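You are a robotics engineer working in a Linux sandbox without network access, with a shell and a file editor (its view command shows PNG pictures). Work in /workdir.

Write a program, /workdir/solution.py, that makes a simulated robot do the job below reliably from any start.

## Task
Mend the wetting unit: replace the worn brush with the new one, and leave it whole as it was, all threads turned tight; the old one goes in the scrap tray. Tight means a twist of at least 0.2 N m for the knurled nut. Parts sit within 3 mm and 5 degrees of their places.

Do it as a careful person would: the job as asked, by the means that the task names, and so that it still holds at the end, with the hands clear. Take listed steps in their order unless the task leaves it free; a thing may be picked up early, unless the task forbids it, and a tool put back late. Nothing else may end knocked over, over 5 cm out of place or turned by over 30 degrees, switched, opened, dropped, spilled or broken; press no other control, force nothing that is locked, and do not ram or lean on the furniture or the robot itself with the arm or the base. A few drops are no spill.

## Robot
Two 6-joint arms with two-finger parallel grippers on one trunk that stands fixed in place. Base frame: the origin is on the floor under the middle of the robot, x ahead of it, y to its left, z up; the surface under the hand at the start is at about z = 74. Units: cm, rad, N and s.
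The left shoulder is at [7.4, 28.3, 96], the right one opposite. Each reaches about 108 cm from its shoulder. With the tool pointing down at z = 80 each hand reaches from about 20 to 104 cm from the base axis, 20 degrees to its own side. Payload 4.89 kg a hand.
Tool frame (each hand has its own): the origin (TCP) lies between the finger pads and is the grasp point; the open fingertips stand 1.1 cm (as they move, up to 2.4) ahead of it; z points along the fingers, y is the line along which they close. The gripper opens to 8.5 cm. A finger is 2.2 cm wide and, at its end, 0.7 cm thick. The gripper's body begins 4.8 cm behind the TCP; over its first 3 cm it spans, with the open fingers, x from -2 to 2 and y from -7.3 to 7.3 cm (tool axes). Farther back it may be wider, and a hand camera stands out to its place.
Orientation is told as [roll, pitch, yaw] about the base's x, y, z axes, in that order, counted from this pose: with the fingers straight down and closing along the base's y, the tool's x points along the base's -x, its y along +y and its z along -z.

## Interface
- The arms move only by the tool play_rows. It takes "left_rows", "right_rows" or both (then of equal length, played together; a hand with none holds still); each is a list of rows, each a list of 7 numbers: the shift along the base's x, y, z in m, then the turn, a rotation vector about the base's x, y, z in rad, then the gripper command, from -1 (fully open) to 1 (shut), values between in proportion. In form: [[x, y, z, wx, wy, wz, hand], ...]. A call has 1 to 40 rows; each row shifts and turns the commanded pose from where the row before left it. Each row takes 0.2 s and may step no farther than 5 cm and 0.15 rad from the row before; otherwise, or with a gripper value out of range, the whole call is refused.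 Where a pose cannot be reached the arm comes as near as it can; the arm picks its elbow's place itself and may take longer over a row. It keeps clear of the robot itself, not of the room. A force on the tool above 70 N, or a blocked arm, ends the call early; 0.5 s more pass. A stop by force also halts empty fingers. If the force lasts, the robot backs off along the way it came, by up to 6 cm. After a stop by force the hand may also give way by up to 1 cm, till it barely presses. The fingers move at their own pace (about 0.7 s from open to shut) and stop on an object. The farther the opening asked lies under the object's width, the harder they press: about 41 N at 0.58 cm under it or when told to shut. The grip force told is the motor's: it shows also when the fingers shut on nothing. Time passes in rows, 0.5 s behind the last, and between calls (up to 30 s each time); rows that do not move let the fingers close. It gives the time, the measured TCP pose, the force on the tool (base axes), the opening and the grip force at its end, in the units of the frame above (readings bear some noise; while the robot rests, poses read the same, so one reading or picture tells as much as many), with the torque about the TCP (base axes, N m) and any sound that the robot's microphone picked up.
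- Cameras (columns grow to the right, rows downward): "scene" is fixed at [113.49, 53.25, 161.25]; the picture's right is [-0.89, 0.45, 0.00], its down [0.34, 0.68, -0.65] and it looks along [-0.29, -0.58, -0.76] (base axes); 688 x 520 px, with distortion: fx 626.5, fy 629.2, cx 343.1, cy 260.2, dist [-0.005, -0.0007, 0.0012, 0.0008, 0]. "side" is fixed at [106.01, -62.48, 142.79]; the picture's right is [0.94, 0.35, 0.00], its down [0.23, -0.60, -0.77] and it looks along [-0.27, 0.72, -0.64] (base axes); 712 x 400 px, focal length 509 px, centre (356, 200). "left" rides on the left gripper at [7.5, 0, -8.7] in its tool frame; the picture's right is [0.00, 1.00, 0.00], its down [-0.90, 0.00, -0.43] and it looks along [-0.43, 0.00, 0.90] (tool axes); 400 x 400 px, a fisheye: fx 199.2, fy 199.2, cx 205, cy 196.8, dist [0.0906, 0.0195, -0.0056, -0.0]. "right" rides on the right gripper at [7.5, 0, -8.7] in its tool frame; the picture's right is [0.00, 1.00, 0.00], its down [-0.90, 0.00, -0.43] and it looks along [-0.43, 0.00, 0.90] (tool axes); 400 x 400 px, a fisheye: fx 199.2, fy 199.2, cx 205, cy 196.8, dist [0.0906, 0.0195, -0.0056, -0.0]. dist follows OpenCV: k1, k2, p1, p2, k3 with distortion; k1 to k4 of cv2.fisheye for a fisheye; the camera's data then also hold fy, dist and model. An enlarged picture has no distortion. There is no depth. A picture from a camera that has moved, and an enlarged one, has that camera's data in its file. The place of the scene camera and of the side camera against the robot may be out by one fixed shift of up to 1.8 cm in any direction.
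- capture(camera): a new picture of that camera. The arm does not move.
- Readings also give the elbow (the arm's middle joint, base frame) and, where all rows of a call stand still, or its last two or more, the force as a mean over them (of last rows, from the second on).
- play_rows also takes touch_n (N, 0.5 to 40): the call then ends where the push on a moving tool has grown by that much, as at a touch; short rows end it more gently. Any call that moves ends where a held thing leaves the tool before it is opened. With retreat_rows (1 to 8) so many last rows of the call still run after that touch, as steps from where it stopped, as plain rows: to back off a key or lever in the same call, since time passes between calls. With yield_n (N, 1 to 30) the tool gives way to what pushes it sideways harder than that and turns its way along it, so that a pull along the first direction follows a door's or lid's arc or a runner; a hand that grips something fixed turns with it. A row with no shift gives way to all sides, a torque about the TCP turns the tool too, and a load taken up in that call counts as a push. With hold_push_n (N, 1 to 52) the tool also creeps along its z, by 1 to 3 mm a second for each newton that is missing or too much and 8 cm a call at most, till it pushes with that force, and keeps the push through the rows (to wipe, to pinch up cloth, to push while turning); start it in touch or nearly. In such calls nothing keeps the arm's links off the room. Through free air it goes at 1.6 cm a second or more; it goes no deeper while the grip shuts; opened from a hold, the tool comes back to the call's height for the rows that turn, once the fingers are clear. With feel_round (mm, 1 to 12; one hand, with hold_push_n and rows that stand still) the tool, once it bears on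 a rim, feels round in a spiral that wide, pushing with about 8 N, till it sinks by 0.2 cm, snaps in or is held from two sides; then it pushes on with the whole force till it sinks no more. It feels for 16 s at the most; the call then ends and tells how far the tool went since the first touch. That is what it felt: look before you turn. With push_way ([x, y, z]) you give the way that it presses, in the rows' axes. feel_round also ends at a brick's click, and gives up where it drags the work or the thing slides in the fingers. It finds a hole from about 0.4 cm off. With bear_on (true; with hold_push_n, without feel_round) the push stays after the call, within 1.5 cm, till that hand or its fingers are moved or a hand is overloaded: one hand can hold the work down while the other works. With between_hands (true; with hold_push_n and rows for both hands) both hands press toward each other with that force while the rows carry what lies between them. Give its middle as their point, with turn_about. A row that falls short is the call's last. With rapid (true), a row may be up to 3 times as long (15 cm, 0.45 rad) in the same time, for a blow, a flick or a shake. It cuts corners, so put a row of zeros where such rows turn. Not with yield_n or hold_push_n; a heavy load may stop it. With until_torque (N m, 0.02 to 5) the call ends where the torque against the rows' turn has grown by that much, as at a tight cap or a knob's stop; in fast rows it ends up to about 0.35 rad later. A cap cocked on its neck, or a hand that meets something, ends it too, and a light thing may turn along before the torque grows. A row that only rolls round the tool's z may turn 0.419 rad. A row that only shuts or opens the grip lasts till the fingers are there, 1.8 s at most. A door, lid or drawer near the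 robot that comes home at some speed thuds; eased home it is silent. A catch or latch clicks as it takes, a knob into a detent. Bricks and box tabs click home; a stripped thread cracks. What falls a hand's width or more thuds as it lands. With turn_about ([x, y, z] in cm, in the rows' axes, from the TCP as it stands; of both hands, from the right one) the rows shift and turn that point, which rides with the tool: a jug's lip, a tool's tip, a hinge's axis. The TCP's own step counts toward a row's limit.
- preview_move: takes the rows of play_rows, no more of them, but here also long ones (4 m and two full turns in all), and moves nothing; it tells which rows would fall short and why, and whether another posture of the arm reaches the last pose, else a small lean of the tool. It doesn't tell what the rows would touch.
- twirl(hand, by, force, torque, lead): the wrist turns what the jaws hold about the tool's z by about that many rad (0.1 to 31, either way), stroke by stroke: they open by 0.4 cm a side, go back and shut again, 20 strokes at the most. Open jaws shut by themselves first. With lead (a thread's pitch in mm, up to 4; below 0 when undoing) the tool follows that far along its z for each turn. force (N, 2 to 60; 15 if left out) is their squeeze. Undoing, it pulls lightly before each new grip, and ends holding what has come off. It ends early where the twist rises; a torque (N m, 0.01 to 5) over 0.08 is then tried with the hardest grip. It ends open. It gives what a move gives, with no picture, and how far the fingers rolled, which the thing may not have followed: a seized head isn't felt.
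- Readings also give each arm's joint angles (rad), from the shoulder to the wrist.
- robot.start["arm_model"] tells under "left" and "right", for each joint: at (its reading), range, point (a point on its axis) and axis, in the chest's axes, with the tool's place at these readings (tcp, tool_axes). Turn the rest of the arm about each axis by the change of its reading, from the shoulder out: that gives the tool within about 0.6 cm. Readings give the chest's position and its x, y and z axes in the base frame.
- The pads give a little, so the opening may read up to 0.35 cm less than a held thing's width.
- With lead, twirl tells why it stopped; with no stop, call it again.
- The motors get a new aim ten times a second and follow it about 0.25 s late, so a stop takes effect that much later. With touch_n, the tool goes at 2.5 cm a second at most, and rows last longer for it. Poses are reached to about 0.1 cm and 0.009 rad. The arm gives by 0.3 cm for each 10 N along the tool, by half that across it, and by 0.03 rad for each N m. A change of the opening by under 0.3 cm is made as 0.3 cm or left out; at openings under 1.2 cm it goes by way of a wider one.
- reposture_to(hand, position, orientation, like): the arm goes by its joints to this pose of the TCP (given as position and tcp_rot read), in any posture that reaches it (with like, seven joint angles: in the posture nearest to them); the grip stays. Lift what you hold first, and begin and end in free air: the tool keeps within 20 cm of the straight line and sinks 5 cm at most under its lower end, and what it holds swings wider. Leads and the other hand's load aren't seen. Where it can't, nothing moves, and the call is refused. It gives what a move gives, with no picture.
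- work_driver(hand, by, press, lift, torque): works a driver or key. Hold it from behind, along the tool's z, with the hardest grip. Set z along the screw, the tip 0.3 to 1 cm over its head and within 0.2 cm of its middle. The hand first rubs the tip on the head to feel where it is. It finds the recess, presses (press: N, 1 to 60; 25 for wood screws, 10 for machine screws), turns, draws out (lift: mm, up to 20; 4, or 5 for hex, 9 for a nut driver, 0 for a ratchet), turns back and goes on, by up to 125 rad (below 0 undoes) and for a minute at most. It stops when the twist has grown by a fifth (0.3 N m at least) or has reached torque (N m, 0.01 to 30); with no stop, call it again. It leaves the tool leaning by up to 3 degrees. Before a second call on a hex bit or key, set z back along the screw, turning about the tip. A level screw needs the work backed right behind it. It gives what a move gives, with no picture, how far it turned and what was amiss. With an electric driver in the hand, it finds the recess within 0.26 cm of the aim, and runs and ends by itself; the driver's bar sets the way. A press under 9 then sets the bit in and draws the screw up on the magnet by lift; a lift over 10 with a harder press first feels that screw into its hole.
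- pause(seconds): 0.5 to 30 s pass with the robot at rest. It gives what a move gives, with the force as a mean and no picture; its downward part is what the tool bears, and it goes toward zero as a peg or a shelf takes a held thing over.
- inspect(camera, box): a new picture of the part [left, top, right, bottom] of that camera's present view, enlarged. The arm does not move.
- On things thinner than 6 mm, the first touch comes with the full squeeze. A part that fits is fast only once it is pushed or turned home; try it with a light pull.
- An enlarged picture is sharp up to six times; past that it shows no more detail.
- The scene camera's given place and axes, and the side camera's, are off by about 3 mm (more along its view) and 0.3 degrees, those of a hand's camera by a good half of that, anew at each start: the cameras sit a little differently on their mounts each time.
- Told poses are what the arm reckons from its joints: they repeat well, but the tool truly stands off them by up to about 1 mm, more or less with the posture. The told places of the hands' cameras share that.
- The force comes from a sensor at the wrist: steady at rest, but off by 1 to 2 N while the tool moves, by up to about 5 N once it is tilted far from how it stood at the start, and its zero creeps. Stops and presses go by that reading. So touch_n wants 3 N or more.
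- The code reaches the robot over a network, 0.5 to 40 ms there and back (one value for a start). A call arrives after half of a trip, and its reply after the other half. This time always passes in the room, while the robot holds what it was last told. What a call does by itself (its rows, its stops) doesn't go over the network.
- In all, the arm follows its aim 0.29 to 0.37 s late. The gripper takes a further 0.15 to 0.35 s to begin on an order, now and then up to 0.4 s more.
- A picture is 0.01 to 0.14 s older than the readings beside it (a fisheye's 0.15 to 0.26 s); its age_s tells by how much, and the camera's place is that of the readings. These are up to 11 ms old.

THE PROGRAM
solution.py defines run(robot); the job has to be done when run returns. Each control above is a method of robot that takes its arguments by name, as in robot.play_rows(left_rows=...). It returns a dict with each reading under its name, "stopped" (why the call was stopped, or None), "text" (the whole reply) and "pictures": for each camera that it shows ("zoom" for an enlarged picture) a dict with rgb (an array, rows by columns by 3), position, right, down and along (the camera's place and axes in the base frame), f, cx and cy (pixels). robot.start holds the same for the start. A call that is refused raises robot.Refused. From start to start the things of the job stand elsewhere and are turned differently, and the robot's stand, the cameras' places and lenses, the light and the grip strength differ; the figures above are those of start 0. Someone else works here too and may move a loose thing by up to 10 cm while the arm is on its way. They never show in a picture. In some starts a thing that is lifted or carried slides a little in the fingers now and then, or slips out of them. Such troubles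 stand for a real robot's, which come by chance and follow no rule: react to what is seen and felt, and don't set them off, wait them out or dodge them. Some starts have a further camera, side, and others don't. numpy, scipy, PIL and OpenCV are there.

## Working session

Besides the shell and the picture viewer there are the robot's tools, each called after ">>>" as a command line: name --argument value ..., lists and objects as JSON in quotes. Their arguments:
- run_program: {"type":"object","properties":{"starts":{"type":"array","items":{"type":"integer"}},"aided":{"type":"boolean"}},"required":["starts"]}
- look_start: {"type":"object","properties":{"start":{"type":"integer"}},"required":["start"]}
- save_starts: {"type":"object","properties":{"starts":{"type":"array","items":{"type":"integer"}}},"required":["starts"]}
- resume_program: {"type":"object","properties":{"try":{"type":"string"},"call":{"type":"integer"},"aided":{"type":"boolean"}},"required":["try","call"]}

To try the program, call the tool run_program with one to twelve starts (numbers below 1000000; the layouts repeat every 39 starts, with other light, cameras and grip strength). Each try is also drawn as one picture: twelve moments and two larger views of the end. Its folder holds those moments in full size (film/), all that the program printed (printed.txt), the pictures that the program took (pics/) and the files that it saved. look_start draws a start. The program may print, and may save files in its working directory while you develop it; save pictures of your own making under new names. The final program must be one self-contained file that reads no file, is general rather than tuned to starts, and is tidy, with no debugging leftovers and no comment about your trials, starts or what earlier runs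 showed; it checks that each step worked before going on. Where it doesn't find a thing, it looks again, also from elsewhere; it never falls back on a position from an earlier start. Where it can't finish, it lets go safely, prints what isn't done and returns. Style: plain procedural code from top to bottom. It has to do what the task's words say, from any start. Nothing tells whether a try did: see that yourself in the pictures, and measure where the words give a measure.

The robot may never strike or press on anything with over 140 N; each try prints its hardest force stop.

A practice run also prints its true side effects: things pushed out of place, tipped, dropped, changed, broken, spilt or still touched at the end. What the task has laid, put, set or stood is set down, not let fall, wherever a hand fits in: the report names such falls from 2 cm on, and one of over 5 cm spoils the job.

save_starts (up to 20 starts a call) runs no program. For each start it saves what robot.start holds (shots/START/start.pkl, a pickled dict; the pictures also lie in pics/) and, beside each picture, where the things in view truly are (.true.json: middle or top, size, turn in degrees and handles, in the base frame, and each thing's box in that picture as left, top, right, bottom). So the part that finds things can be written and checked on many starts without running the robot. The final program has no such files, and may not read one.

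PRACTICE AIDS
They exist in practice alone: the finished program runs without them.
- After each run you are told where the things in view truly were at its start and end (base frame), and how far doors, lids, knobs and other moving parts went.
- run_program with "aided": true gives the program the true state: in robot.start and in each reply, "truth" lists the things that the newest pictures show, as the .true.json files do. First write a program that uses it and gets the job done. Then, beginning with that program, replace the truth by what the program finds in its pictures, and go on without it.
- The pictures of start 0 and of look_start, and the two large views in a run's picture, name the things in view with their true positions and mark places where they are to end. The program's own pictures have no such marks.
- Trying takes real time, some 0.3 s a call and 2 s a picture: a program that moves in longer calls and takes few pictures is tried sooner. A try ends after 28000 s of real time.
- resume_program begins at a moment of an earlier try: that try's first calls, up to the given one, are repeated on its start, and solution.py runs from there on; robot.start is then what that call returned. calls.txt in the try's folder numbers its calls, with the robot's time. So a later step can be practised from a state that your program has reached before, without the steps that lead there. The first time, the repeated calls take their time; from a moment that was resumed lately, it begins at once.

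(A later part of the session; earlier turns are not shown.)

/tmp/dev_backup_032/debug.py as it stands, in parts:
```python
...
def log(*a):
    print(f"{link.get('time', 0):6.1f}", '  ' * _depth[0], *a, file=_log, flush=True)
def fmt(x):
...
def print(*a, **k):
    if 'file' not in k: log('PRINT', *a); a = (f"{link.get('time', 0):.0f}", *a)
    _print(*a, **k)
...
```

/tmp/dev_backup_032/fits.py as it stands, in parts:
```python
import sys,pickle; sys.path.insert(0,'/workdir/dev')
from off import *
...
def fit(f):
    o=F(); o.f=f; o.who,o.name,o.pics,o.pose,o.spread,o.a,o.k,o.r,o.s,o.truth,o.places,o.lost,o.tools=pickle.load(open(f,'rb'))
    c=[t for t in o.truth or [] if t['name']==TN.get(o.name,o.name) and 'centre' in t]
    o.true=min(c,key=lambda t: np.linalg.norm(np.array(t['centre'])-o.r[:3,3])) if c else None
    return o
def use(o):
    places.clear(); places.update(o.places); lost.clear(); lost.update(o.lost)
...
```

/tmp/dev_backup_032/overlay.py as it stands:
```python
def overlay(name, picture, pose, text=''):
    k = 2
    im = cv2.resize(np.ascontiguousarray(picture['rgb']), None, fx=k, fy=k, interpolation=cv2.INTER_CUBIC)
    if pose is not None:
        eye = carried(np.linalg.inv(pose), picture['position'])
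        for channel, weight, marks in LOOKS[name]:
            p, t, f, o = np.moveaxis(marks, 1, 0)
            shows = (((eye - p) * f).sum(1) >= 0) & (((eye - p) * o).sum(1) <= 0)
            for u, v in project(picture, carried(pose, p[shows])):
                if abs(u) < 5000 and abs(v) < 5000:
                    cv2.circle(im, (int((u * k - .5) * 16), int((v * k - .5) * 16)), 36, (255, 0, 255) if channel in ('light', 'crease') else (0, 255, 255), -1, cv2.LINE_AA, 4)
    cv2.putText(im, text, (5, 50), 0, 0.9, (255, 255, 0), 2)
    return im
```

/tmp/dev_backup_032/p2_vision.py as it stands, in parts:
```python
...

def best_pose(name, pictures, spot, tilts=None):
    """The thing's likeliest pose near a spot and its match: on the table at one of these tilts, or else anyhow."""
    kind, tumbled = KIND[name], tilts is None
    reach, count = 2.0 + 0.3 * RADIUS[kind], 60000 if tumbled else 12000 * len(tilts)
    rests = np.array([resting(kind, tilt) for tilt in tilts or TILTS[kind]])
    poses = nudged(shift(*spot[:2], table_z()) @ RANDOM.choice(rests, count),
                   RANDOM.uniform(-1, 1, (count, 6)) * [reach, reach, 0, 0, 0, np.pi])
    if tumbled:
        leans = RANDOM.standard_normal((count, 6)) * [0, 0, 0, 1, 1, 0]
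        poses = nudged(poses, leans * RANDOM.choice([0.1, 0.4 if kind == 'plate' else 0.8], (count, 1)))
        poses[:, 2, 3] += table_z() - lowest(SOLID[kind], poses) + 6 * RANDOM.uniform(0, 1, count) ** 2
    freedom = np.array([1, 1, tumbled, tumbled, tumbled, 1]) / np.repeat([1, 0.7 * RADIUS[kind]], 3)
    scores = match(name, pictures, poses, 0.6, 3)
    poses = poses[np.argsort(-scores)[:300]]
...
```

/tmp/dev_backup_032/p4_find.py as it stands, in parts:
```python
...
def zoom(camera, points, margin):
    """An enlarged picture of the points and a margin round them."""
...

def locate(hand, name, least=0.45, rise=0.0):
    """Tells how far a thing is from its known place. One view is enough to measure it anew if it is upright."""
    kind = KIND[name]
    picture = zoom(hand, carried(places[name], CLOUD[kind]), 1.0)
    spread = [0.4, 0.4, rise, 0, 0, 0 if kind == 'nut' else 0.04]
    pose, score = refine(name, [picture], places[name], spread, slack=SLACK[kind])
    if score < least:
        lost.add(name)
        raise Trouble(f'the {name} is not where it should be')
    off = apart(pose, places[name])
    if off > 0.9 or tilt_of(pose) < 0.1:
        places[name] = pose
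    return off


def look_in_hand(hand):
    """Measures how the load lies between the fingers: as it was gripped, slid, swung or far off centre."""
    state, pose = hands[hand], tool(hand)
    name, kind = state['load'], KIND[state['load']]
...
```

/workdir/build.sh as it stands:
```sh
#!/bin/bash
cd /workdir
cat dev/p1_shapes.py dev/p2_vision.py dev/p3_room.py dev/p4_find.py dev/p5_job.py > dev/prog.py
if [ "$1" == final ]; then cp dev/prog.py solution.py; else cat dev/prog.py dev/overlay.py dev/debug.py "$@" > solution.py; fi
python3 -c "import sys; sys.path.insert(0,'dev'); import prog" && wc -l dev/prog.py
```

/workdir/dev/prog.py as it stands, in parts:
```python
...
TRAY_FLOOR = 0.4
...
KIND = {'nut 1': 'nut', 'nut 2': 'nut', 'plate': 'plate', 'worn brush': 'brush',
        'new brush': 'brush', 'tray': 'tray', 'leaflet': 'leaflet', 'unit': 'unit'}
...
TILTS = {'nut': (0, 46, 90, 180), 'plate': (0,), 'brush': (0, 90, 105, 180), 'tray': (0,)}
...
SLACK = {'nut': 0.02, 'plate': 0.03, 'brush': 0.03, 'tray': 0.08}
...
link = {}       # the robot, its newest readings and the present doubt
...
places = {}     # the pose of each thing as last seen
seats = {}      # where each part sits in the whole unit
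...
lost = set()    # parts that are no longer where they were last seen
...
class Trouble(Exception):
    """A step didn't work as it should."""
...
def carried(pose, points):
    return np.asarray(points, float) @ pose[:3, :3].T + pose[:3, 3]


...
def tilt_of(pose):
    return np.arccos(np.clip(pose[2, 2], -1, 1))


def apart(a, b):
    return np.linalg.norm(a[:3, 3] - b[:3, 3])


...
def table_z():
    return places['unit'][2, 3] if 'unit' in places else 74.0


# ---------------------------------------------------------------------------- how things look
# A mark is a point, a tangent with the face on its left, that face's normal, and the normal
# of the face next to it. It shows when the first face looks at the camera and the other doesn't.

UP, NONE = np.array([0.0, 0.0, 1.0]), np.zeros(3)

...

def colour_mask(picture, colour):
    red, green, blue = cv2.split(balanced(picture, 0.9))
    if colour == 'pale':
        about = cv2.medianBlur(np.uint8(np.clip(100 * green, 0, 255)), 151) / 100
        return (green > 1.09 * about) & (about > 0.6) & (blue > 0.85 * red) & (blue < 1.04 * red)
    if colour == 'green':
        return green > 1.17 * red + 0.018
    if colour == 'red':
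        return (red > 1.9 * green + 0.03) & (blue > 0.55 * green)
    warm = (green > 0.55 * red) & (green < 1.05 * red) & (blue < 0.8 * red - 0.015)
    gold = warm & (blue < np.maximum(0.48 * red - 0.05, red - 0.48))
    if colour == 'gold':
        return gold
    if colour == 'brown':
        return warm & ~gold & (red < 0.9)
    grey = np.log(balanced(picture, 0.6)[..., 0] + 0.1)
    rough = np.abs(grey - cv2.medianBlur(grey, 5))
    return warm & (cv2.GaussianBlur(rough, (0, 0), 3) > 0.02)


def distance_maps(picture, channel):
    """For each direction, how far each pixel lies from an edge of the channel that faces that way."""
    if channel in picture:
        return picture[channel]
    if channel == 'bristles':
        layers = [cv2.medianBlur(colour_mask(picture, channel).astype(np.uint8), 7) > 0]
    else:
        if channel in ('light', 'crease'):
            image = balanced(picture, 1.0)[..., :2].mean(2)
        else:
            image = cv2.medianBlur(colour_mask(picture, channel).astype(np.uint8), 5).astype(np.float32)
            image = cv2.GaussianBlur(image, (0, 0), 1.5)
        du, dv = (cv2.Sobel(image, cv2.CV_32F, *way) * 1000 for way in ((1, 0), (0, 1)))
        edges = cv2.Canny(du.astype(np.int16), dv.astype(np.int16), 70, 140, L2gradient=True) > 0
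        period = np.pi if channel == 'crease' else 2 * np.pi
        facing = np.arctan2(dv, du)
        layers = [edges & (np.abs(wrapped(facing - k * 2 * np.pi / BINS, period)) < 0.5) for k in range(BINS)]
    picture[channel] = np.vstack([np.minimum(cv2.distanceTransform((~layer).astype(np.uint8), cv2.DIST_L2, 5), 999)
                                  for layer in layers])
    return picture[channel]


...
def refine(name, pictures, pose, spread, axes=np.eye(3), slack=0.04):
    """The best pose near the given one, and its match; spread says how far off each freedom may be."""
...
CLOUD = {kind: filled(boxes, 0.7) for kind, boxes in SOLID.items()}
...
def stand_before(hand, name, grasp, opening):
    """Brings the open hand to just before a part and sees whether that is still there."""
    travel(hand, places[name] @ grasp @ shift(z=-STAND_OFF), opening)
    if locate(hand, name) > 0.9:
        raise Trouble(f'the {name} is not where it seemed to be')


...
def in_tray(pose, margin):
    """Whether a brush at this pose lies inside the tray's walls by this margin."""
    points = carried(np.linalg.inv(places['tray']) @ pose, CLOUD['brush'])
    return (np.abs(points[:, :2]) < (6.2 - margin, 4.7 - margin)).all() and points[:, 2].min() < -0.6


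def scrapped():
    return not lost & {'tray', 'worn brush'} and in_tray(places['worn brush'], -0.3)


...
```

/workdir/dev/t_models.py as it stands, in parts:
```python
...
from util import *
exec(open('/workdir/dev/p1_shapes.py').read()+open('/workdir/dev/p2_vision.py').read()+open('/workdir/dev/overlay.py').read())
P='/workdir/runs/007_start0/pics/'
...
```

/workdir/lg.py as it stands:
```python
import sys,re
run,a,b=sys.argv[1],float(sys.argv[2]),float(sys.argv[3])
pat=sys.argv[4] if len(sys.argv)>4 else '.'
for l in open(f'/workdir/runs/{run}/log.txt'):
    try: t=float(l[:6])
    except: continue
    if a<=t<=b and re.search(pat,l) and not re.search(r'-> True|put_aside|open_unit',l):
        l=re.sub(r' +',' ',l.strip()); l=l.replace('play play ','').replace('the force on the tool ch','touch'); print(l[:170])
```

```bash
cd /workdir && cat > /tmp/e.py <<'EOF'
import sys; sys.path.insert(0,'/workdir'); from ed import *
rep('''def colour_mask(picture, colour):
''','''def colour_mask(picture, colour, sheen=0.0):
    """Where a picture has this colour. Sheen says how much paler than it is brown may look."""
''')
rep('''    warm = (green > 0.55 * red) & (green < 1.05 * red) & (blue < 0.8 * red - 0.015)''',
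    '''    warm = (green > 0.55 * red) & (green < 1.05 * red) & (blue < (0.8 + sheen) * red - 0.015)''')
rep('''cv2.medianBlur(colour_mask(picture, channel).astype(np.uint8), 5)''','''cv2.medianBlur(colour_mask(picture, channel, 0.07).astype(np.uint8), 5)''')
fn('locate','''
def locate(hand, name, least=0.45, rise=0.0):
    """Tells how far a thing is from its known place. One clear view is enough to measure it anew if it is upright."""
    kind = KIND[name]
    picture = zoom(hand, carried(places[name], CLOUD[kind]), 1.0)
    play_room = 0.12 if name == 'worn brush' and apart(places[name], seats[name]) < 0.5 else 0.4
    spread = [play_room, play_room, rise, 0, 0, 0 if kind == 'nut' else play_room / 10]
    pose, score = refine(name, [picture], places[name], spread, slack=SLACK[kind])
    if score < least:
        lost.add(name)
        raise Trouble(f'the {name} is not where it should be')
    if score < 0.4:
        return 0.0
    off = apart(pose, places[name])
    if off > 0.9 or tilt_of(pose) < 0.1:
        places[name] = pose
    return off
''')
rep('''    if locate(hand, name) > 0.9:''','''    if locate(hand, name, max(0.45 - link['doubt'] / 40, 0.25)) > 0.9:''')
EOF
python /tmp/e.py; sed -i 's/play_room/leeway/g' dev/p4_find.py; ./build.sh; cat > /tmp/v.py <<'EOF'
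import sys; sys.path.insert(0,'/workdir/dev')
from fits import *
import re
ims=[]
for n in (22,33,44):
    o=fit('/workdir/runs/037_start27/fit%03d.pkl'%n)
    r,s=refine(o.name,o.pics,o.pose,[.12,.12,0,0,0,.012],**o.k); print(fmt(r),round(s,2))
# in-hand looks and misses, old against new mask
A=[]
for lg in sorted(glob.glob('/workdir/runs/0[23]*/log.txt')):
    for m in re.finditer(r'fit#(\d+) locate (\D+?(?: \d)?) (0\.\d\d)',open(lg).read()):
        if float(m[3])<.45: A.append((m[2][:5],float(m[3])))
for k in {a for a,b in A}: print(k,sorted(b for a,b in A if a==k))
EOF
python /tmp/v.py; python lg.py 037_start27 391 430 | cut -c1-200
```

```text
1576 dev/prog.py
<84.01 -9.75 76.10 y90.0 t0.0> 0.51
<83.99 -9.84 76.35 y90.0 t0.6> 0.46
<84.00 -10.02 76.31 y89.3 t2.6> 0.49
worn  [0.15, 0.29, 0.31, 0.31, 0.31, 0.32, 0.4, 0.44]
nut 2 [0.0, 0.09]
nut 1 [0.0, 0.0, 0.0]
plate [0.19, 0.3]
new b [0.0, 0.0, 0.0, 0.0, 0.09, 0.09, 0.37]
391.9 fit#44 locate worn brush 0.47 <84.08 -10.66 76.31 y92.4 t2.6> d [ 0.05 -0.52 0. ] TRUE [84.0, -10.1, 77.5] y90.0 t0
393.2 play move_in left <84.19 -7.70 81.67 y-86.5 t28.1> F [-1.5, 0.6, 0.2] M [-0.11, -0.18, 0.11] w 3.95
397.4 play grip left <84.02 -9.77 78.21 y-86.7 t28.5> F [-4.0, 0.7, 0.6] M [-0.17, -0.11, -0.13] w 3.04
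400.3 play feel left <84.16 -9.72 81.02 y-86.3 t28.4> F [-1.9, 0.1, -1.0] M [-0.08, -0.22, 0.12] w 3.04
400.3 put @161 left worn brush <99.06 4.07 75.30 y155.4 t0.0> False
405.1 fit#45 locate tray 0.53 <98.87 4.22 75.50 y65.4 t0.0> d [-0.2 0.15 0. ] TRUE [98.8, 4.0, 75.5] y65.0 t0
410.6 play feel left <98.18 4.38 77.44 y-24.9 t29.8> F [-1.2, 0.4, 1.4] M [-0.04, -0.07, 0.03] w 2.99 touch
413.5 find @167 worn brush
415.7 spot_from_near @169 worn brush left [99.34 3.84 75.3 ] 0.45
427.8 fit#49 level worn brush 0.50 <98.52 4.21 74.90 y-25.4 t0.0> d [-0.82 0.36 -0.4 ] TRUE [98.5, 4.3, 76.7] y155.0 t0
427.8 fit#55 tumbled worn brush 0.54 <98.44 4.26 76.00 y-26.5 t15.3> d [-0.91 0.41 0.7 ] TRUE [98.5, 4.3, 76.7] y155.0 t0
427.8 -> None cpu 5.5
427.8 -> None cpu 5.9
427.8 -> None cpu 11.5
427.8 bring @176 new brush [2] True
427.8 best_carry @176 new brush [2] <84.00 -10.05 76.10 y90.1 t0.0> right
427.8 -> (right (2.61 <0.33 0.00 1.87 y180.0 t170.0> <0.33 0.00 1.87 y180.0 t170.0> 3.00) <84.00 -10.05 76.10 y-89.9 t0.0>)
427.8 pick @176 right new brush (2.61 <0.33 0.00 1.87 y180.0 t170.0> <0.33 0.00 1.87 y180.0 t170.0> 3.00)
```

>>> run_program --starts '[27,59,60,61,62,63,65,66,67,105,240,144]'

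```text
start 27: the program ran to its end; ended at 716 s after 293 calls; force stops 0; side effects: none; picture: runs/038_start27/film.png
truly, at the start (base frame, cm): new brush middle [96.0, -25.0, 76.3], turned -103.0 degrees; clamp plate middle [84.0, -10.0, 77.5], turned 90.0 degrees; knurled nut middle [84.0, -15.8, 78.9], turned 90.0 degrees; knurled nut middle [84.0, -4.2, 78.9], turned 90.0 degrees; worn brush middle [84.0, -10.0, 77.5], turned 90.0 degrees; scrap tray top [98.8, 4.0, 74.4], turned 65.0 degrees; leaflet middle [54.9, -0.1, 87.3], turned 72.0 degrees
truly, at the end (base frame, cm): new brush middle [84.0, -10.0, 77.5], turned -89.0 degrees; clamp plate middle [84.1, -10.0, 77.5], turned 90.0 degrees; knurled nut middle [84.0, -15.8, 78.9], turned -112.0 degrees; knurled nut middle [84.0, -4.2, 78.9], turned -114.0 degrees; worn brush middle [99.4, 3.9, 76.7], turned 155.0 degrees; scrap tray top [98.8, 4.0, 74.4], turned 65.0 degrees
557 The nut 1 is tight at 0.36 N m.
702 The nut 2 is tight at 0.41 N m.
716 The wetting unit is mended.

start 59: the program ran to its end; ended at 655 s after 285 calls; force stops 0; side effects: none; picture: runs/038_start59/film.png
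truly, at the start (base frame, cm): new brush middle [69.2, -25.2, 76.3], turned 79.0 degrees; clamp plate middle [74.0, -10.0, 77.5], turned 90.0 degrees; knurled nut middle [74.0, -15.8, 78.9], turned 90.0 degrees; knurled nut middle [74.0, -4.2, 78.9], turned 90.0 degrees; worn brush middle [74.0, -10.0, 77.5], turned 90.0 degrees; scrap tray top [77.8, 13.2, 74.4], turned 117.0 degrees; scrap tray middle [77.8, 13.2, 75.5], turned 117.0 degrees; leaflet middle [45.4, -8.9, 87.3], turned 105.0 degrees
truly, at the end (base frame, cm): new brush middle [74.0, -10.0, 77.5], turned 91.0 degrees; clamp plate middle [74.0, -9.9, 77.5], turned 90.0 degrees; knurled nut middle [74.0, -15.8, 78.9], turned -115.0 degrees; knurled nut middle [74.0, -4.2, 78.9], turned -112.0 degrees; worn brush middle [78.0, 13.4, 76.7], turned 86.0 degrees; scrap tray top [77.8, 13.2, 74.4], turned 117.0 degrees
513 The nut 1 is tight at 0.40 N m.
643 The nut 2 is tight at 0.39 N m.
655 The wetting unit is mended.

start 60: the program ran to its end; ended at 642 s after 281 calls; force stops 0; side effects: none; picture: runs/038_start60/film.png
truly, at the start (base frame, cm): new brush middle [90.3, -12.6, 76.3], turned 30.0 degrees; clamp plate middle [79.0, -15.0, 77.5], turned 90.0 degrees; knurled nut middle [79.0, -20.8, 78.9], turned 90.0 degrees; knurled nut middle [79.0, -9.2, 78.9], turned 90.0 degrees; worn brush middle [79.0, -15.0, 77.5], turned 90.0 degrees; scrap tray top [83.8, 3.3, 74.4], turned 97.0 degrees; leaflet middle [56.7, -11.7, 87.3], turned 94.0 degrees
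truly, at the end (base frame, cm): new brush middle [78.9, -15.0, 77.5], turned 90.0 degrees; clamp plate middle [79.0, -15.0, 77.5], turned 90.0 degrees; knurled nut middle [79.0, -20.8, 78.9], turned -106.0 degrees; knurled nut middle [79.0, -9.2, 78.9], turned -114.0 degrees; worn brush middle [83.9, 3.2, 76.7], turned 98.0 degrees; scrap tray top [83.8, 3.3, 74.4], turned 97.0 degrees; leaflet middle [56.7, -11.7, 87.3], turned 94.0 degrees
494 The nut 1 is tight at 0.44 N m.
629 The nut 2 is tight at 0.47 N m.
642 The wetting unit is mended.

start 61: the program ran to its end; ended at 699 s after 290 calls; force stops 0; side effects: none; picture: runs/038_start61/film.png
truly, at the start (base frame, cm): new brush middle [69.9, -4.6, 76.3], turned 75.0 degrees; clamp plate middle [79.0, -10.0, 77.5], turned 90.0 degrees; knurled nut middle [79.0, -15.8, 78.9], turned 90.0 degrees; knurled nut middle [79.0, -4.2, 78.9], turned 90.0 degrees; worn brush middle [79.0, -10.0, 77.5], turned 90.0 degrees; scrap tray top [86.0, 9.7, 74.4], turned 89.0 degrees; leaflet middle [49.5, -0.4, 87.3], turned 82.0 degrees; scrap tray middle [86.0, 9.7, 75.5], turned 89.0 degrees
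truly, at the end (base frame, cm): new brush middle [79.0, -10.0, 77.5], turned 91.0 degrees; clamp plate middle [79.0, -10.0, 77.5], turned 90.0 degrees; knurled nut middle [79.0, -15.8, 78.9], turned -121.0 degrees; knurled nut middle [79.0, -4.2, 78.9], turned -130.0 degrees; worn brush middle [85.9, 9.9, 76.7], turned 89.0 degrees; scrap tray top [86.0, 9.7, 74.4], turned 89.0 degrees
274 Trouble: the plate slipped from the fingers
397 Trouble: the nut 1 is not where it should be
557 The nut 1 is tight at 0.36 N m.
686 The nut 2 is tight at 0.36 N m.
698 The wetting unit is mended.

start 62: the program ran to its end; ended at 685 s after 291 calls; force stops 0; side effects: none; picture: runs/038_start62/film.png
truly, at the start (base frame, cm): new brush middle [80.6, -39.6, 76.3], turned 179.0 degrees; clamp plate middle [79.0, -10.0, 77.5], turned 90.0 degrees; knurled nut middle [79.0, -15.8, 78.9], turned 90.0 degrees; knurled nut middle [79.0, -4.2, 78.9], turned 90.0 degrees; worn brush middle [79.0, -10.0, 77.5], turned 90.0 degrees; scrap tray top [84.3, 19.1, 74.4], turned 130.0 degrees; leaflet middle [46.1, -19.3, 87.3], turned 90.0 degrees; scrap tray middle [84.3, 19.1, 75.5], turned 130.0 degrees
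truly, at the end (base frame, cm): new brush middle [78.9, -10.0, 77.5], turned 90.0 degrees; clamp plate middle [79.0, -9.9, 77.5], turned 90.0 degrees; knurled nut middle [79.0, -15.8, 78.9], turned -118.0 degrees; knurled nut middle [79.0, -4.2, 78.9], turned -115.0 degrees; worn brush middle [84.3, 19.0, 76.7], turned 85.0 degrees; scrap tray top [84.3, 19.1, 74.4], turned 130.0 degrees; leaflet middle [46.1, -19.3, 87.3], turned 90.0 degrees
312 Trouble: the tray is not where it seemed to be
532 The nut 1 is tight at 0.39 N m.
672 The nut 2 is tight at 0.37 N m.
685 The wetting unit is mended.

start 63: the program ran to its end; ended at 740 s after 300 calls; force stops 0; side effects: none; picture: runs/038_start63/film.png
truly, at the start (base frame, cm): new brush middle [74.9, -14.1, 76.3], turned 18.0 degrees; clamp plate middle [74.0, 0.0, 77.5], turned 90.0 degrees; knurled nut middle [74.0, -5.8, 78.9], turned 90.0 degrees; knurled nut middle [74.0, 5.8, 78.9], turned 90.0 degrees; worn brush middle [74.0, 0.0, 77.5], turned 90.0 degrees; scrap tray top [64.7, 26.7, 74.4], turned 127.0 degrees; scrap tray middle [64.7, 26.7, 75.5], turned 127.0 degrees; leaflet middle [50.6, -6.8, 87.3], turned 95.0 degrees
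truly, at the end (base frame, cm): new brush middle [73.9, 0.0, 77.5], turned 90.0 degrees; clamp plate middle [74.0, 0.0, 77.5], turned 90.0 degrees; knurled nut middle [74.0, -5.8, 78.9], turned -121.0 degrees; knurled nut middle [74.0, 5.8, 78.9], turned -114.0 degrees; worn brush middle [64.8, 26.5, 76.7], turned 97.0 degrees; scrap tray top [64.7, 26.7, 74.4], turned 127.0 degrees; scrap tray middle [64.7, 26.7, 75.5], turned 127.0 degrees
293 Trouble: the plate slipped from the fingers
338 Trouble: the tray is not where it seemed to be
577 The nut 1 is tight at 0.37 N m.
733 The nut 2 is tight at 0.41 N m.
740 The wetting unit is mended.

start 65: the program ran to its end; ended at 674 s after 289 calls; force stops 0; side effects: none; picture: runs/038_start65/film.png
truly, at the start (base frame, cm): new brush middle [79.9, -22.1, 76.3], turned -144.0 degrees; clamp plate middle [74.0, -5.0, 77.5], turned 90.0 degrees; knurled nut middle [74.0, -10.8, 78.9], turned 90.0 degrees; knurled nut middle [74.0, 0.8, 78.9], turned 90.0 degrees; worn brush middle [74.0, -5.0, 77.5], turned 90.0 degrees; scrap tray top [65.4, 16.3, 74.4], turned 86.0 degrees; leaflet middle [39.9, -2.6, 87.3], turned 81.0 degrees; scrap tray middle [65.4, 16.3, 75.5], turned 86.0 degrees
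truly, at the end (base frame, cm): new brush middle [74.0, -5.1, 77.5], turned -89.0 degrees; clamp plate middle [74.0, -4.9, 77.5], turned 90.0 degrees; knurled nut middle [74.0, -10.8, 78.9], turned -114.0 degrees; knurled nut middle [74.0, 0.8, 78.9], turned -122.0 degrees; worn brush middle [65.4, 16.5, 76.7], turned 85.0 degrees; scrap tray top [65.4, 16.3, 74.4], turned 86.0 degrees
519 The nut 1 is tight at 0.37 N m.
666 The nut 2 is tight at 0.40 N m.
674 The wetting unit is mended.

start 66: the program ran to its end; ended at 751 s after 316 calls; force stops 0; side effects: none; picture: runs/038_start66/film.png
truly, at the start (base frame, cm): new brush middle [96.0, -25.0, 76.3], turned -103.0 degrees; clamp plate middle [84.0, -10.0, 77.5], turned 90.0 degrees; knurled nut middle [84.0, -15.8, 78.9], turned 90.0 degrees; knurled nut middle [84.0, -4.2, 78.9], turned 90.0 degrees; worn brush middle [84.0, -10.0, 77.5], turned 90.0 degrees; scrap tray top [98.8, 4.0, 74.4], turned 65.0 degrees; leaflet middle [54.9, -0.1, 87.3], turned 72.0 degrees
truly, at the end (base frame, cm): new brush middle [83.9, -10.1, 77.5], turned -90.0 degrees; clamp plate middle [84.0, -10.0, 77.5], turned 90.0 degrees; knurled nut middle [84.0, -15.8, 78.9], turned -115.0 degrees; knurled nut middle [84.0, -4.2, 78.9], turned -113.0 degrees; worn brush middle [98.1, 4.2, 76.7], turned 155.0 degrees; scrap tray top [98.8, 4.0, 74.4], turned 65.0 degrees
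316 Trouble: the tray is not where it seemed to be
547 The nut 1 is tight at 0.36 N m.
692 The nut 2 is tight at 0.36 N m.
700 Trouble: the last look shows something out of place
751 The wetting unit is mended.

start 67: the program ran to its end; ended at 707 s after 290 calls; force stops 0; side effects: none; picture: runs/038_start67/film.png
truly, at the start (base frame, cm): new brush middle [79.1, -26.9, 76.3], turned -20.0 degrees; clamp plate middle [74.0, 5.0, 77.5], turned 90.0 degrees; knurled nut middle [74.0, -0.8, 78.9], turned 90.0 degrees; knurled nut middle [74.0, 10.8, 78.9], turned 90.0 degrees; worn brush middle [74.0, 5.0, 77.5], turned 90.0 degrees; scrap tray top [77.8, 30.9, 74.4], turned 112.0 degrees; scrap tray middle [77.8, 30.9, 75.5], turned 112.0 degrees; leaflet middle [47.6, 9.5, 87.3], turned 90.0 degrees
truly, at the end (base frame, cm): new brush middle [74.0, 5.0, 77.5], turned -89.0 degrees; clamp plate middle [74.0, 5.0, 77.5], turned 90.0 degrees; knurled nut middle [74.0, -0.8, 78.9], turned -126.0 degrees; knurled nut middle [74.0, 10.8, 78.9], turned -111.0 degrees; worn brush middle [78.0, 31.1, 76.7], turned 97.0 degrees; scrap tray top [77.8, 30.9, 74.4], turned 112.0 degrees; leaflet middle [47.6, 9.5, 87.3], turned 90.0 degrees
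553 The nut 1 is tight at 0.37 N m.
699 The nut 2 is tight at 0.37 N m.
706 The wetting unit is mended.

start 105: the program ran to its end; ended at 739 s after 320 calls; force stops 0; side effects: none; picture: runs/038_start105/film.png
truly, at the start (base frame, cm): new brush middle [96.0, -25.0, 76.3], turned -103.0 degrees; clamp plate middle [84.0, -10.0, 77.5], turned 90.0 degrees; knurled nut middle [84.0, -15.8, 78.9], turned 90.0 degrees; knurled nut middle [84.0, -4.2, 78.9], turned 90.0 degrees; worn brush middle [84.0, -10.0, 77.5], turned 90.0 degrees; scrap tray top [98.8, 4.0, 74.4], turned 65.0 degrees; leaflet middle [54.9, -0.1, 87.3], turned 72.0 degrees
truly, at the end (base frame, cm): new brush middle [84.0, -10.0, 77.5], turned -89.0 degrees; clamp plate middle [84.0, -10.0, 77.5], turned 90.0 degrees; knurled nut middle [84.0, -15.8, 78.9], turned -115.0 degrees; knurled nut middle [84.0, -4.2, 78.9], turned -117.0 degrees; worn brush middle [98.8, 4.2, 76.7], turned 156.0 degrees; scrap tray top [98.8, 4.1, 74.4], turned 65.0 degrees
552 The nut 1 is tight at 0.37 N m.
696 The nut 2 is tight at 0.37 N m.
704 Trouble: the last look shows something out of place
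721 Trouble: the worn brush does not go all the way down
739 The wetting unit is mended.

start 240: the program ran to its end; ended at 688 s after 286 calls; force stops 0; side effects: none; picture: runs/038_start240/film.png
truly, at the start (base frame, cm): new brush middle [74.1, -26.8, 76.3], turned 100.0 degrees; clamp plate middle [79.0, -10.0, 77.5], turned 90.0 degrees; knurled nut middle [79.0, -15.8, 78.9], turned 90.0 degrees; knurled nut middle [79.0, -4.2, 78.9], turned 90.0 degrees; worn brush middle [79.0, -10.0, 77.5], turned 90.0 degrees; scrap tray top [77.7, 8.0, 74.4], turned 90.0 degrees; leaflet middle [56.0, 0.2, 87.3], turned 96.0 degrees; scrap tray middle [77.7, 8.0, 75.5], turned 90.0 degrees
truly, at the end (base frame, cm): new brush middle [78.9, -10.1, 77.5], turned 90.0 degrees; clamp plate middle [79.0, -9.9, 77.5], turned 90.0 degrees; knurled nut middle [79.0, -15.8, 78.9], turned -118.0 degrees; knurled nut middle [79.0, -4.2, 78.9], turned -117.0 degrees; worn brush middle [77.5, 8.4, 76.7], turned 89.0 degrees; scrap tray top [77.7, 8.0, 74.4], turned 90.0 degrees
526 The nut 1 is tight at 0.41 N m.
676 The nut 2 is tight at 0.36 N m.
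688 The wetting unit is mended.

start 144: the program ran to its end; ended at 746 s after 315 calls; force stops 0; side effects: none; picture: runs/038_start144/film.png
truly, at the start (base frame, cm): new brush middle [96.0, -25.0, 76.3], turned -103.0 degrees; clamp plate middle [84.0, -10.0, 77.5], turned 90.0 degrees; knurled nut middle [84.0, -15.8, 78.9], turned 90.0 degrees; knurled nut middle [84.0, -4.2, 78.9], turned 90.0 degrees; worn brush middle [84.0, -10.0, 77.5], turned 90.0 degrees; scrap tray top [98.8, 4.0, 74.4], turned 65.0 degrees; leaflet middle [54.9, -0.1, 87.3], turned 72.0 degrees
truly, at the end (base frame, cm): new brush middle [84.0, -10.1, 77.5], turned -89.0 degrees; clamp plate middle [84.0, -10.0, 77.5], turned 90.0 degrees; knurled nut middle [84.0, -15.8, 78.9], turned -117.0 degrees; knurled nut middle [84.0, -4.2, 78.9], turned -115.0 degrees; worn brush middle [99.4, 4.1, 76.7], turned 155.0 degrees; scrap tray top [98.8, 4.0, 74.4], turned 65.0 degrees
548 The nut 1 is tight at 0.40 N m.
558 Trouble: the fingers did not get the nut 2
733 The nut 2 is tight at 0.36 N m.
746 The wetting unit is mended.
```

```bash
cd /workdir && python lg.py 038_start66 0 760 'fit#.*(worn|tray)|PRINT' | cut -c1-150; echo; python lg.py 038_start105 0 760 'fit#.*(worn|tray)|PRINT|put.*worn' | cut -c1-150; echo; python lg.py 038_start144 548 590 | cut -c1-150
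```

```text
28.1 fit#15 level tray 0.64 <99.18 4.35 75.54 y-115.4 t0.0> d [0.1 0.08 0.2 ]
302.6 fit#22 locate worn brush 0.54 <84.09 -9.92 76.14 y89.8 t0.0> d [ 0.09 -0.01 0. ]
315.8 fit#23 locate tray 0.62 <98.83 3.98 75.54 y-114.7 t0.0> d [-0.35 -0.37 0. ]
315.8 PRINT Trouble: the tray is not where it seemed to be
317.4 fit#24 locate tray 0.65 <98.93 4.13 75.54 y-115.3 t0.0> d [0.1 0.15 0. ]
341.1 fit#28 level worn brush 0.52 <98.92 3.91 74.94 y-24.6 t0.0> d [-0.57 0.48 -0.4 ]
341.1 fit#34 tumbled worn brush 0.54 <98.86 3.83 75.69 y-25.6 t7.9> d [-0.63 0.4 0.35]
547.1 PRINT The nut 1 is tight at 0.36 N m.
691.5 PRINT The nut 2 is tight at 0.36 N m.
699.8 fit#61 locate tray 0.68 <98.82 4.04 75.54 y-115.0 t0.0> d [-0.11 -0.1 0. ]
699.8 fit#62 locate worn brush 0.58 <99.79 3.41 74.94 y155.3 t0.0> d [ 0.87 -0.51 0. ]
699.8 PRINT Trouble: the last look shows something out of place
702.5 fit#63 locate worn brush 0.50 <99.62 3.69 74.94 y155.7 t0.0> d [-0.17 0.29 0. ]
712.8 fit#64 locate tray 0.63 <98.85 3.97 75.54 y-114.9 t0.0> d [ 0.03 -0.07 0. ]
737.2 fit#68 level worn brush 0.49 <98.39 4.23 74.94 y155.2 t0.0> d [-0.39 0.36 -0.4 ]
737.2 fit#74 tumbled worn brush 0.59 <98.22 4.21 76.00 y155.4 t6.9> d [-0.56 0.34 0.66]
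745.6 fit#75 locate tray 0.75 <98.83 4.05 75.54 y-115.0 t0.0> d [-0.02 0.09 0. ]
745.6 fit#76 locate worn brush 0.53 <99.02 3.91 76.00 y155.0 t6.9> d [ 0.8 -0.31 0. ]
751.1 PRINT The wetting unit is mended.

28.6 fit#15 level tray 0.68 <99.01 4.26 75.46 y-115.0 t0.0> d [ 0.1 -0.05 0.2 ]
305.8 fit#22 locate worn brush 0.54 <84.09 -9.83 76.06 y90.3 t0.0> d [0.07 0.19 0. ]
313.9 put @133 left worn brush <99.01 4.26 75.26 y155.0 t0.0> False
318.8 fit#23 locate tray 0.66 <98.83 3.98 75.46 y-114.9 t0.0> d [-0.18 -0.28 0. ]
342.1 fit#27 level worn brush 0.48 <99.34 4.09 74.86 y154.9 t0.0> d [-0.37 0.25 -0.4 ]
342.1 fit#33 tumbled worn brush 0.52 <99.22 3.96 75.77 y-23.3 t4.7> d [-0.5 0.12 0.51]
552.5 PRINT The nut 1 is tight at 0.37 N m.
695.9 PRINT The nut 2 is tight at 0.37 N m.
704.0 fit#60 locate tray 0.83 <98.88 4.09 75.46 y-115.1 t0.0> d [0.05 0.11 0. ]
704.0 fit#61 locate worn brush 0.59 <100.12 3.72 74.86 y154.6 t0.0> d [ 0.77 -0.37 0. ]
704.0 PRINT Trouble: the last look shows something out of place
706.2 fit#62 locate worn brush 0.51 <100.78 3.39 74.86 y153.3 t0.0> d [ 0.66 -0.33 0. ]
715.3 put @302 left worn brush <98.88 4.09 75.26 y154.9 t0.0> False
717.2 fit#63 locate tray 0.62 <98.90 4.19 75.46 y-114.5 t0.0> d [0.01 0.1 0. ]
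720.9 fit#64 look_in_hand worn brush 0.38 <99.31 3.92 79.11 y155.1 t0.1> d [ 0.38 -0.18 0.15]
720.9 PRINT Trouble: the worn brush does not go all the way down
720.9 put @308 left worn brush <98.90 4.19 75.26 y155.5 t0.0> False
722.6 fit#68 locate tray 0.69 <98.87 4.03 75.46 y-115.0 t0.0> d [-0.02 -0.15 0. ]
731.7 fit#69 locate worn brush 0.69 <98.71 4.29 75.26 y155.7 t0.0> d [-0.19 0.1 0. ]
733.8 fit#70 locate tray 0.75 <98.84 4.07 75.46 y-115.3 t0.0> d [-0.03 0.04 0. ]
733.8 fit#71 locate worn brush 0.63 <98.72 4.26 75.26 y155.1 t0.0> d [ 0.01 -0.03 0. ]
739.2 PRINT The wetting unit is mended.

548.1 fit#52 locate nut 1 0.78 <83.95 -15.81 79.11 y89.7 t0.0> d [-0.1 0.03 0.02]
548.1 PRINT The nut 1 is tight at 0.40 N m.
548.1 bring @237 nut 2 [12] True
548.1 best_carry @237 nut 2 [12] <84.04 -4.21 79.71 y89.7 t0.0> right
548.1 -> (right (2.48 <0.00 0.00 1.65 y-150.0 t180.0> <0.00 0.00 1.65 y-90.0 t180.0> 2.72) <84.04 -4.21 79.71 y29.7 t0.0>)
548.1 pick @237 right nut 2 (2.48 <0.00 0.00 1.65 y-150.0 t180.0> <0.00 0.00 1.65 y-90.0 t180.0> 2.72)
552.2 fit#53 locate nut 2 0.79 <76.55 2.36 75.09 y90.0 t0.0> d [ 0.03 -0.01 0. ]
557.7 PRINT Trouble: the fingers did not get the nut 2
557.7 mend @242
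561.5 find @244 nut 2
569.3 spot_from_near @247 nut 2 left [80.12 6.7 75.24] 0.45
581.1 fit#61 level nut 2 0.82 <80.14 6.61 75.09 y-4.6 t0.0> d [ 0.02 -0.09 -0.15]
581.1 fit#71 tumbled nut 2 0.82 <80.13 6.61 75.10 y-4.7 t0.9> d [ 0.01 -0.1 -0.14]
581.1 -> None cpu 10.1
581.1 bring @253 nut 2 [12] True
581.1 best_carry @253 nut 2 [12] <84.04 -4.21 79.71 y89.7 t0.0> right
581.1 -> (right (2.87 <-0.25 0.14 1.63 y150.0 t170.0> <-0.00 -0.29 1.63 y-90.0 t170.0> 2.72) <84.04 -4.21 79.71 y-30.3 t0.0>)
581.1 pick @253 right nut 2 (2.87 <-0.25 0.14 1.63 y150.0 t170.0> <-0.00 -0.29 1.63 y-90.0 t170.0> 2.72)
```

```bash
cd /workdir && cat > /tmp/e.py <<'EOF'
import sys,re; sys.path.insert(0,'/workdir'); from ed import *
rep('''    return places['unit'][2, 3] if 'unit' in places else 74.0
''','''    return places['unit'][2, 3] if 'unit' in places else 74.0


def floor_z(spot):
    """The height of what a thing lies on at this spot: the tray's floor or the table."""
    inside = 'tray' in places.keys() - lost and np.linalg.norm(spot[:2] - places['tray'][:2, 3]) < 5
    return table_z() + TRAY_FLOOR * inside
''')
s=open('/workdir/dev/p2_vision.py').read()
b=re.search(r'^def best_pose\(.*?(?=\n\n\n)',s,re.S|re.M)[0]
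b=b.replace('table_z()','floor').replace("kind, tumbled = KIND[name], tilts is None","kind, tumbled, floor = KIND[name], tilts is None, floor_z(spot)").replace("on the table at one of these tilts","at rest at one of these tilts")
fn('best_pose',b)
rep("in_tray(places['worn brush'], -0.3)","in_tray(places['worn brush'], -0.6)")
EOF
python /tmp/e.py; ./build.sh; cat > /tmp/v.py <<'EOF'
import sys; sys.path.insert(0,'/workdir/dev')
from fits import *
for f,g in (('037_start27/fit049','037_start27/fit083'),('038_start66/fit028','038_start66/fit062'),('038_start66/fit068','038_start66/fit076'),('038_start105/fit027','038_start105/fit061')):
    o=fit(f'/workdir/runs/{f}.pkl'); use(o)
    r,s=best_pose(o.name,o.pics,o.pose[:3,3],TILTS['brush']); r2,s2=best_pose(o.name,o.pics,o.pose[:3,3]); q=fit(f'/workdir/runs/{g}.pkl')
    r3,s3=refine(q.name,q.pics,r,q.spread,**q.k); print(fmt(r),round(s,2),fmt(r2),round(s2,2),'last',fmt(r3),round(s3,2),in_tray(r3,-.6))
EOF
python /tmp/v.py
```

```text
1582 dev/prog.py
<98.51 4.20 75.30 y-25.3 t0.0> 0.51 <98.44 4.26 76.36 y-26.5 t15.4> 0.48 last <99.26 3.87 75.30 y-25.5 t0.0> 0.7 True
<98.88 3.91 75.34 y-24.6 t0.0> 0.53 <98.86 3.83 75.90 y154.4 t7.9> 0.54 last <99.57 3.52 75.34 y-24.7 t0.0> 0.64 True
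<98.34 4.19 75.34 y154.7 t0.0> 0.52 <98.22 4.21 76.00 y155.4 t6.9> 0.59 last <97.86 4.40 75.34 y154.6 t0.0> 0.61 True
<99.28 4.06 75.26 y-25.1 t0.0> 0.52 <99.27 4.03 75.52 y-25.0 t2.9> 0.52 last <99.89 3.82 75.26 y-25.3 t0.0> 0.67 True
```

```bash
cd /workdir && sed -i "s/in_tray(places\['worn brush'\], -0.6)/in_tray(places['worn brush'], -1.0)/" dev/p5_job.py && ./build.sh final && awk 'length>120' solution.py; md5sum solution.py
```

```text
1582 dev/prog.py
baaa841a65dd2d852b1fbbdfdcbf297d  solution.py
```

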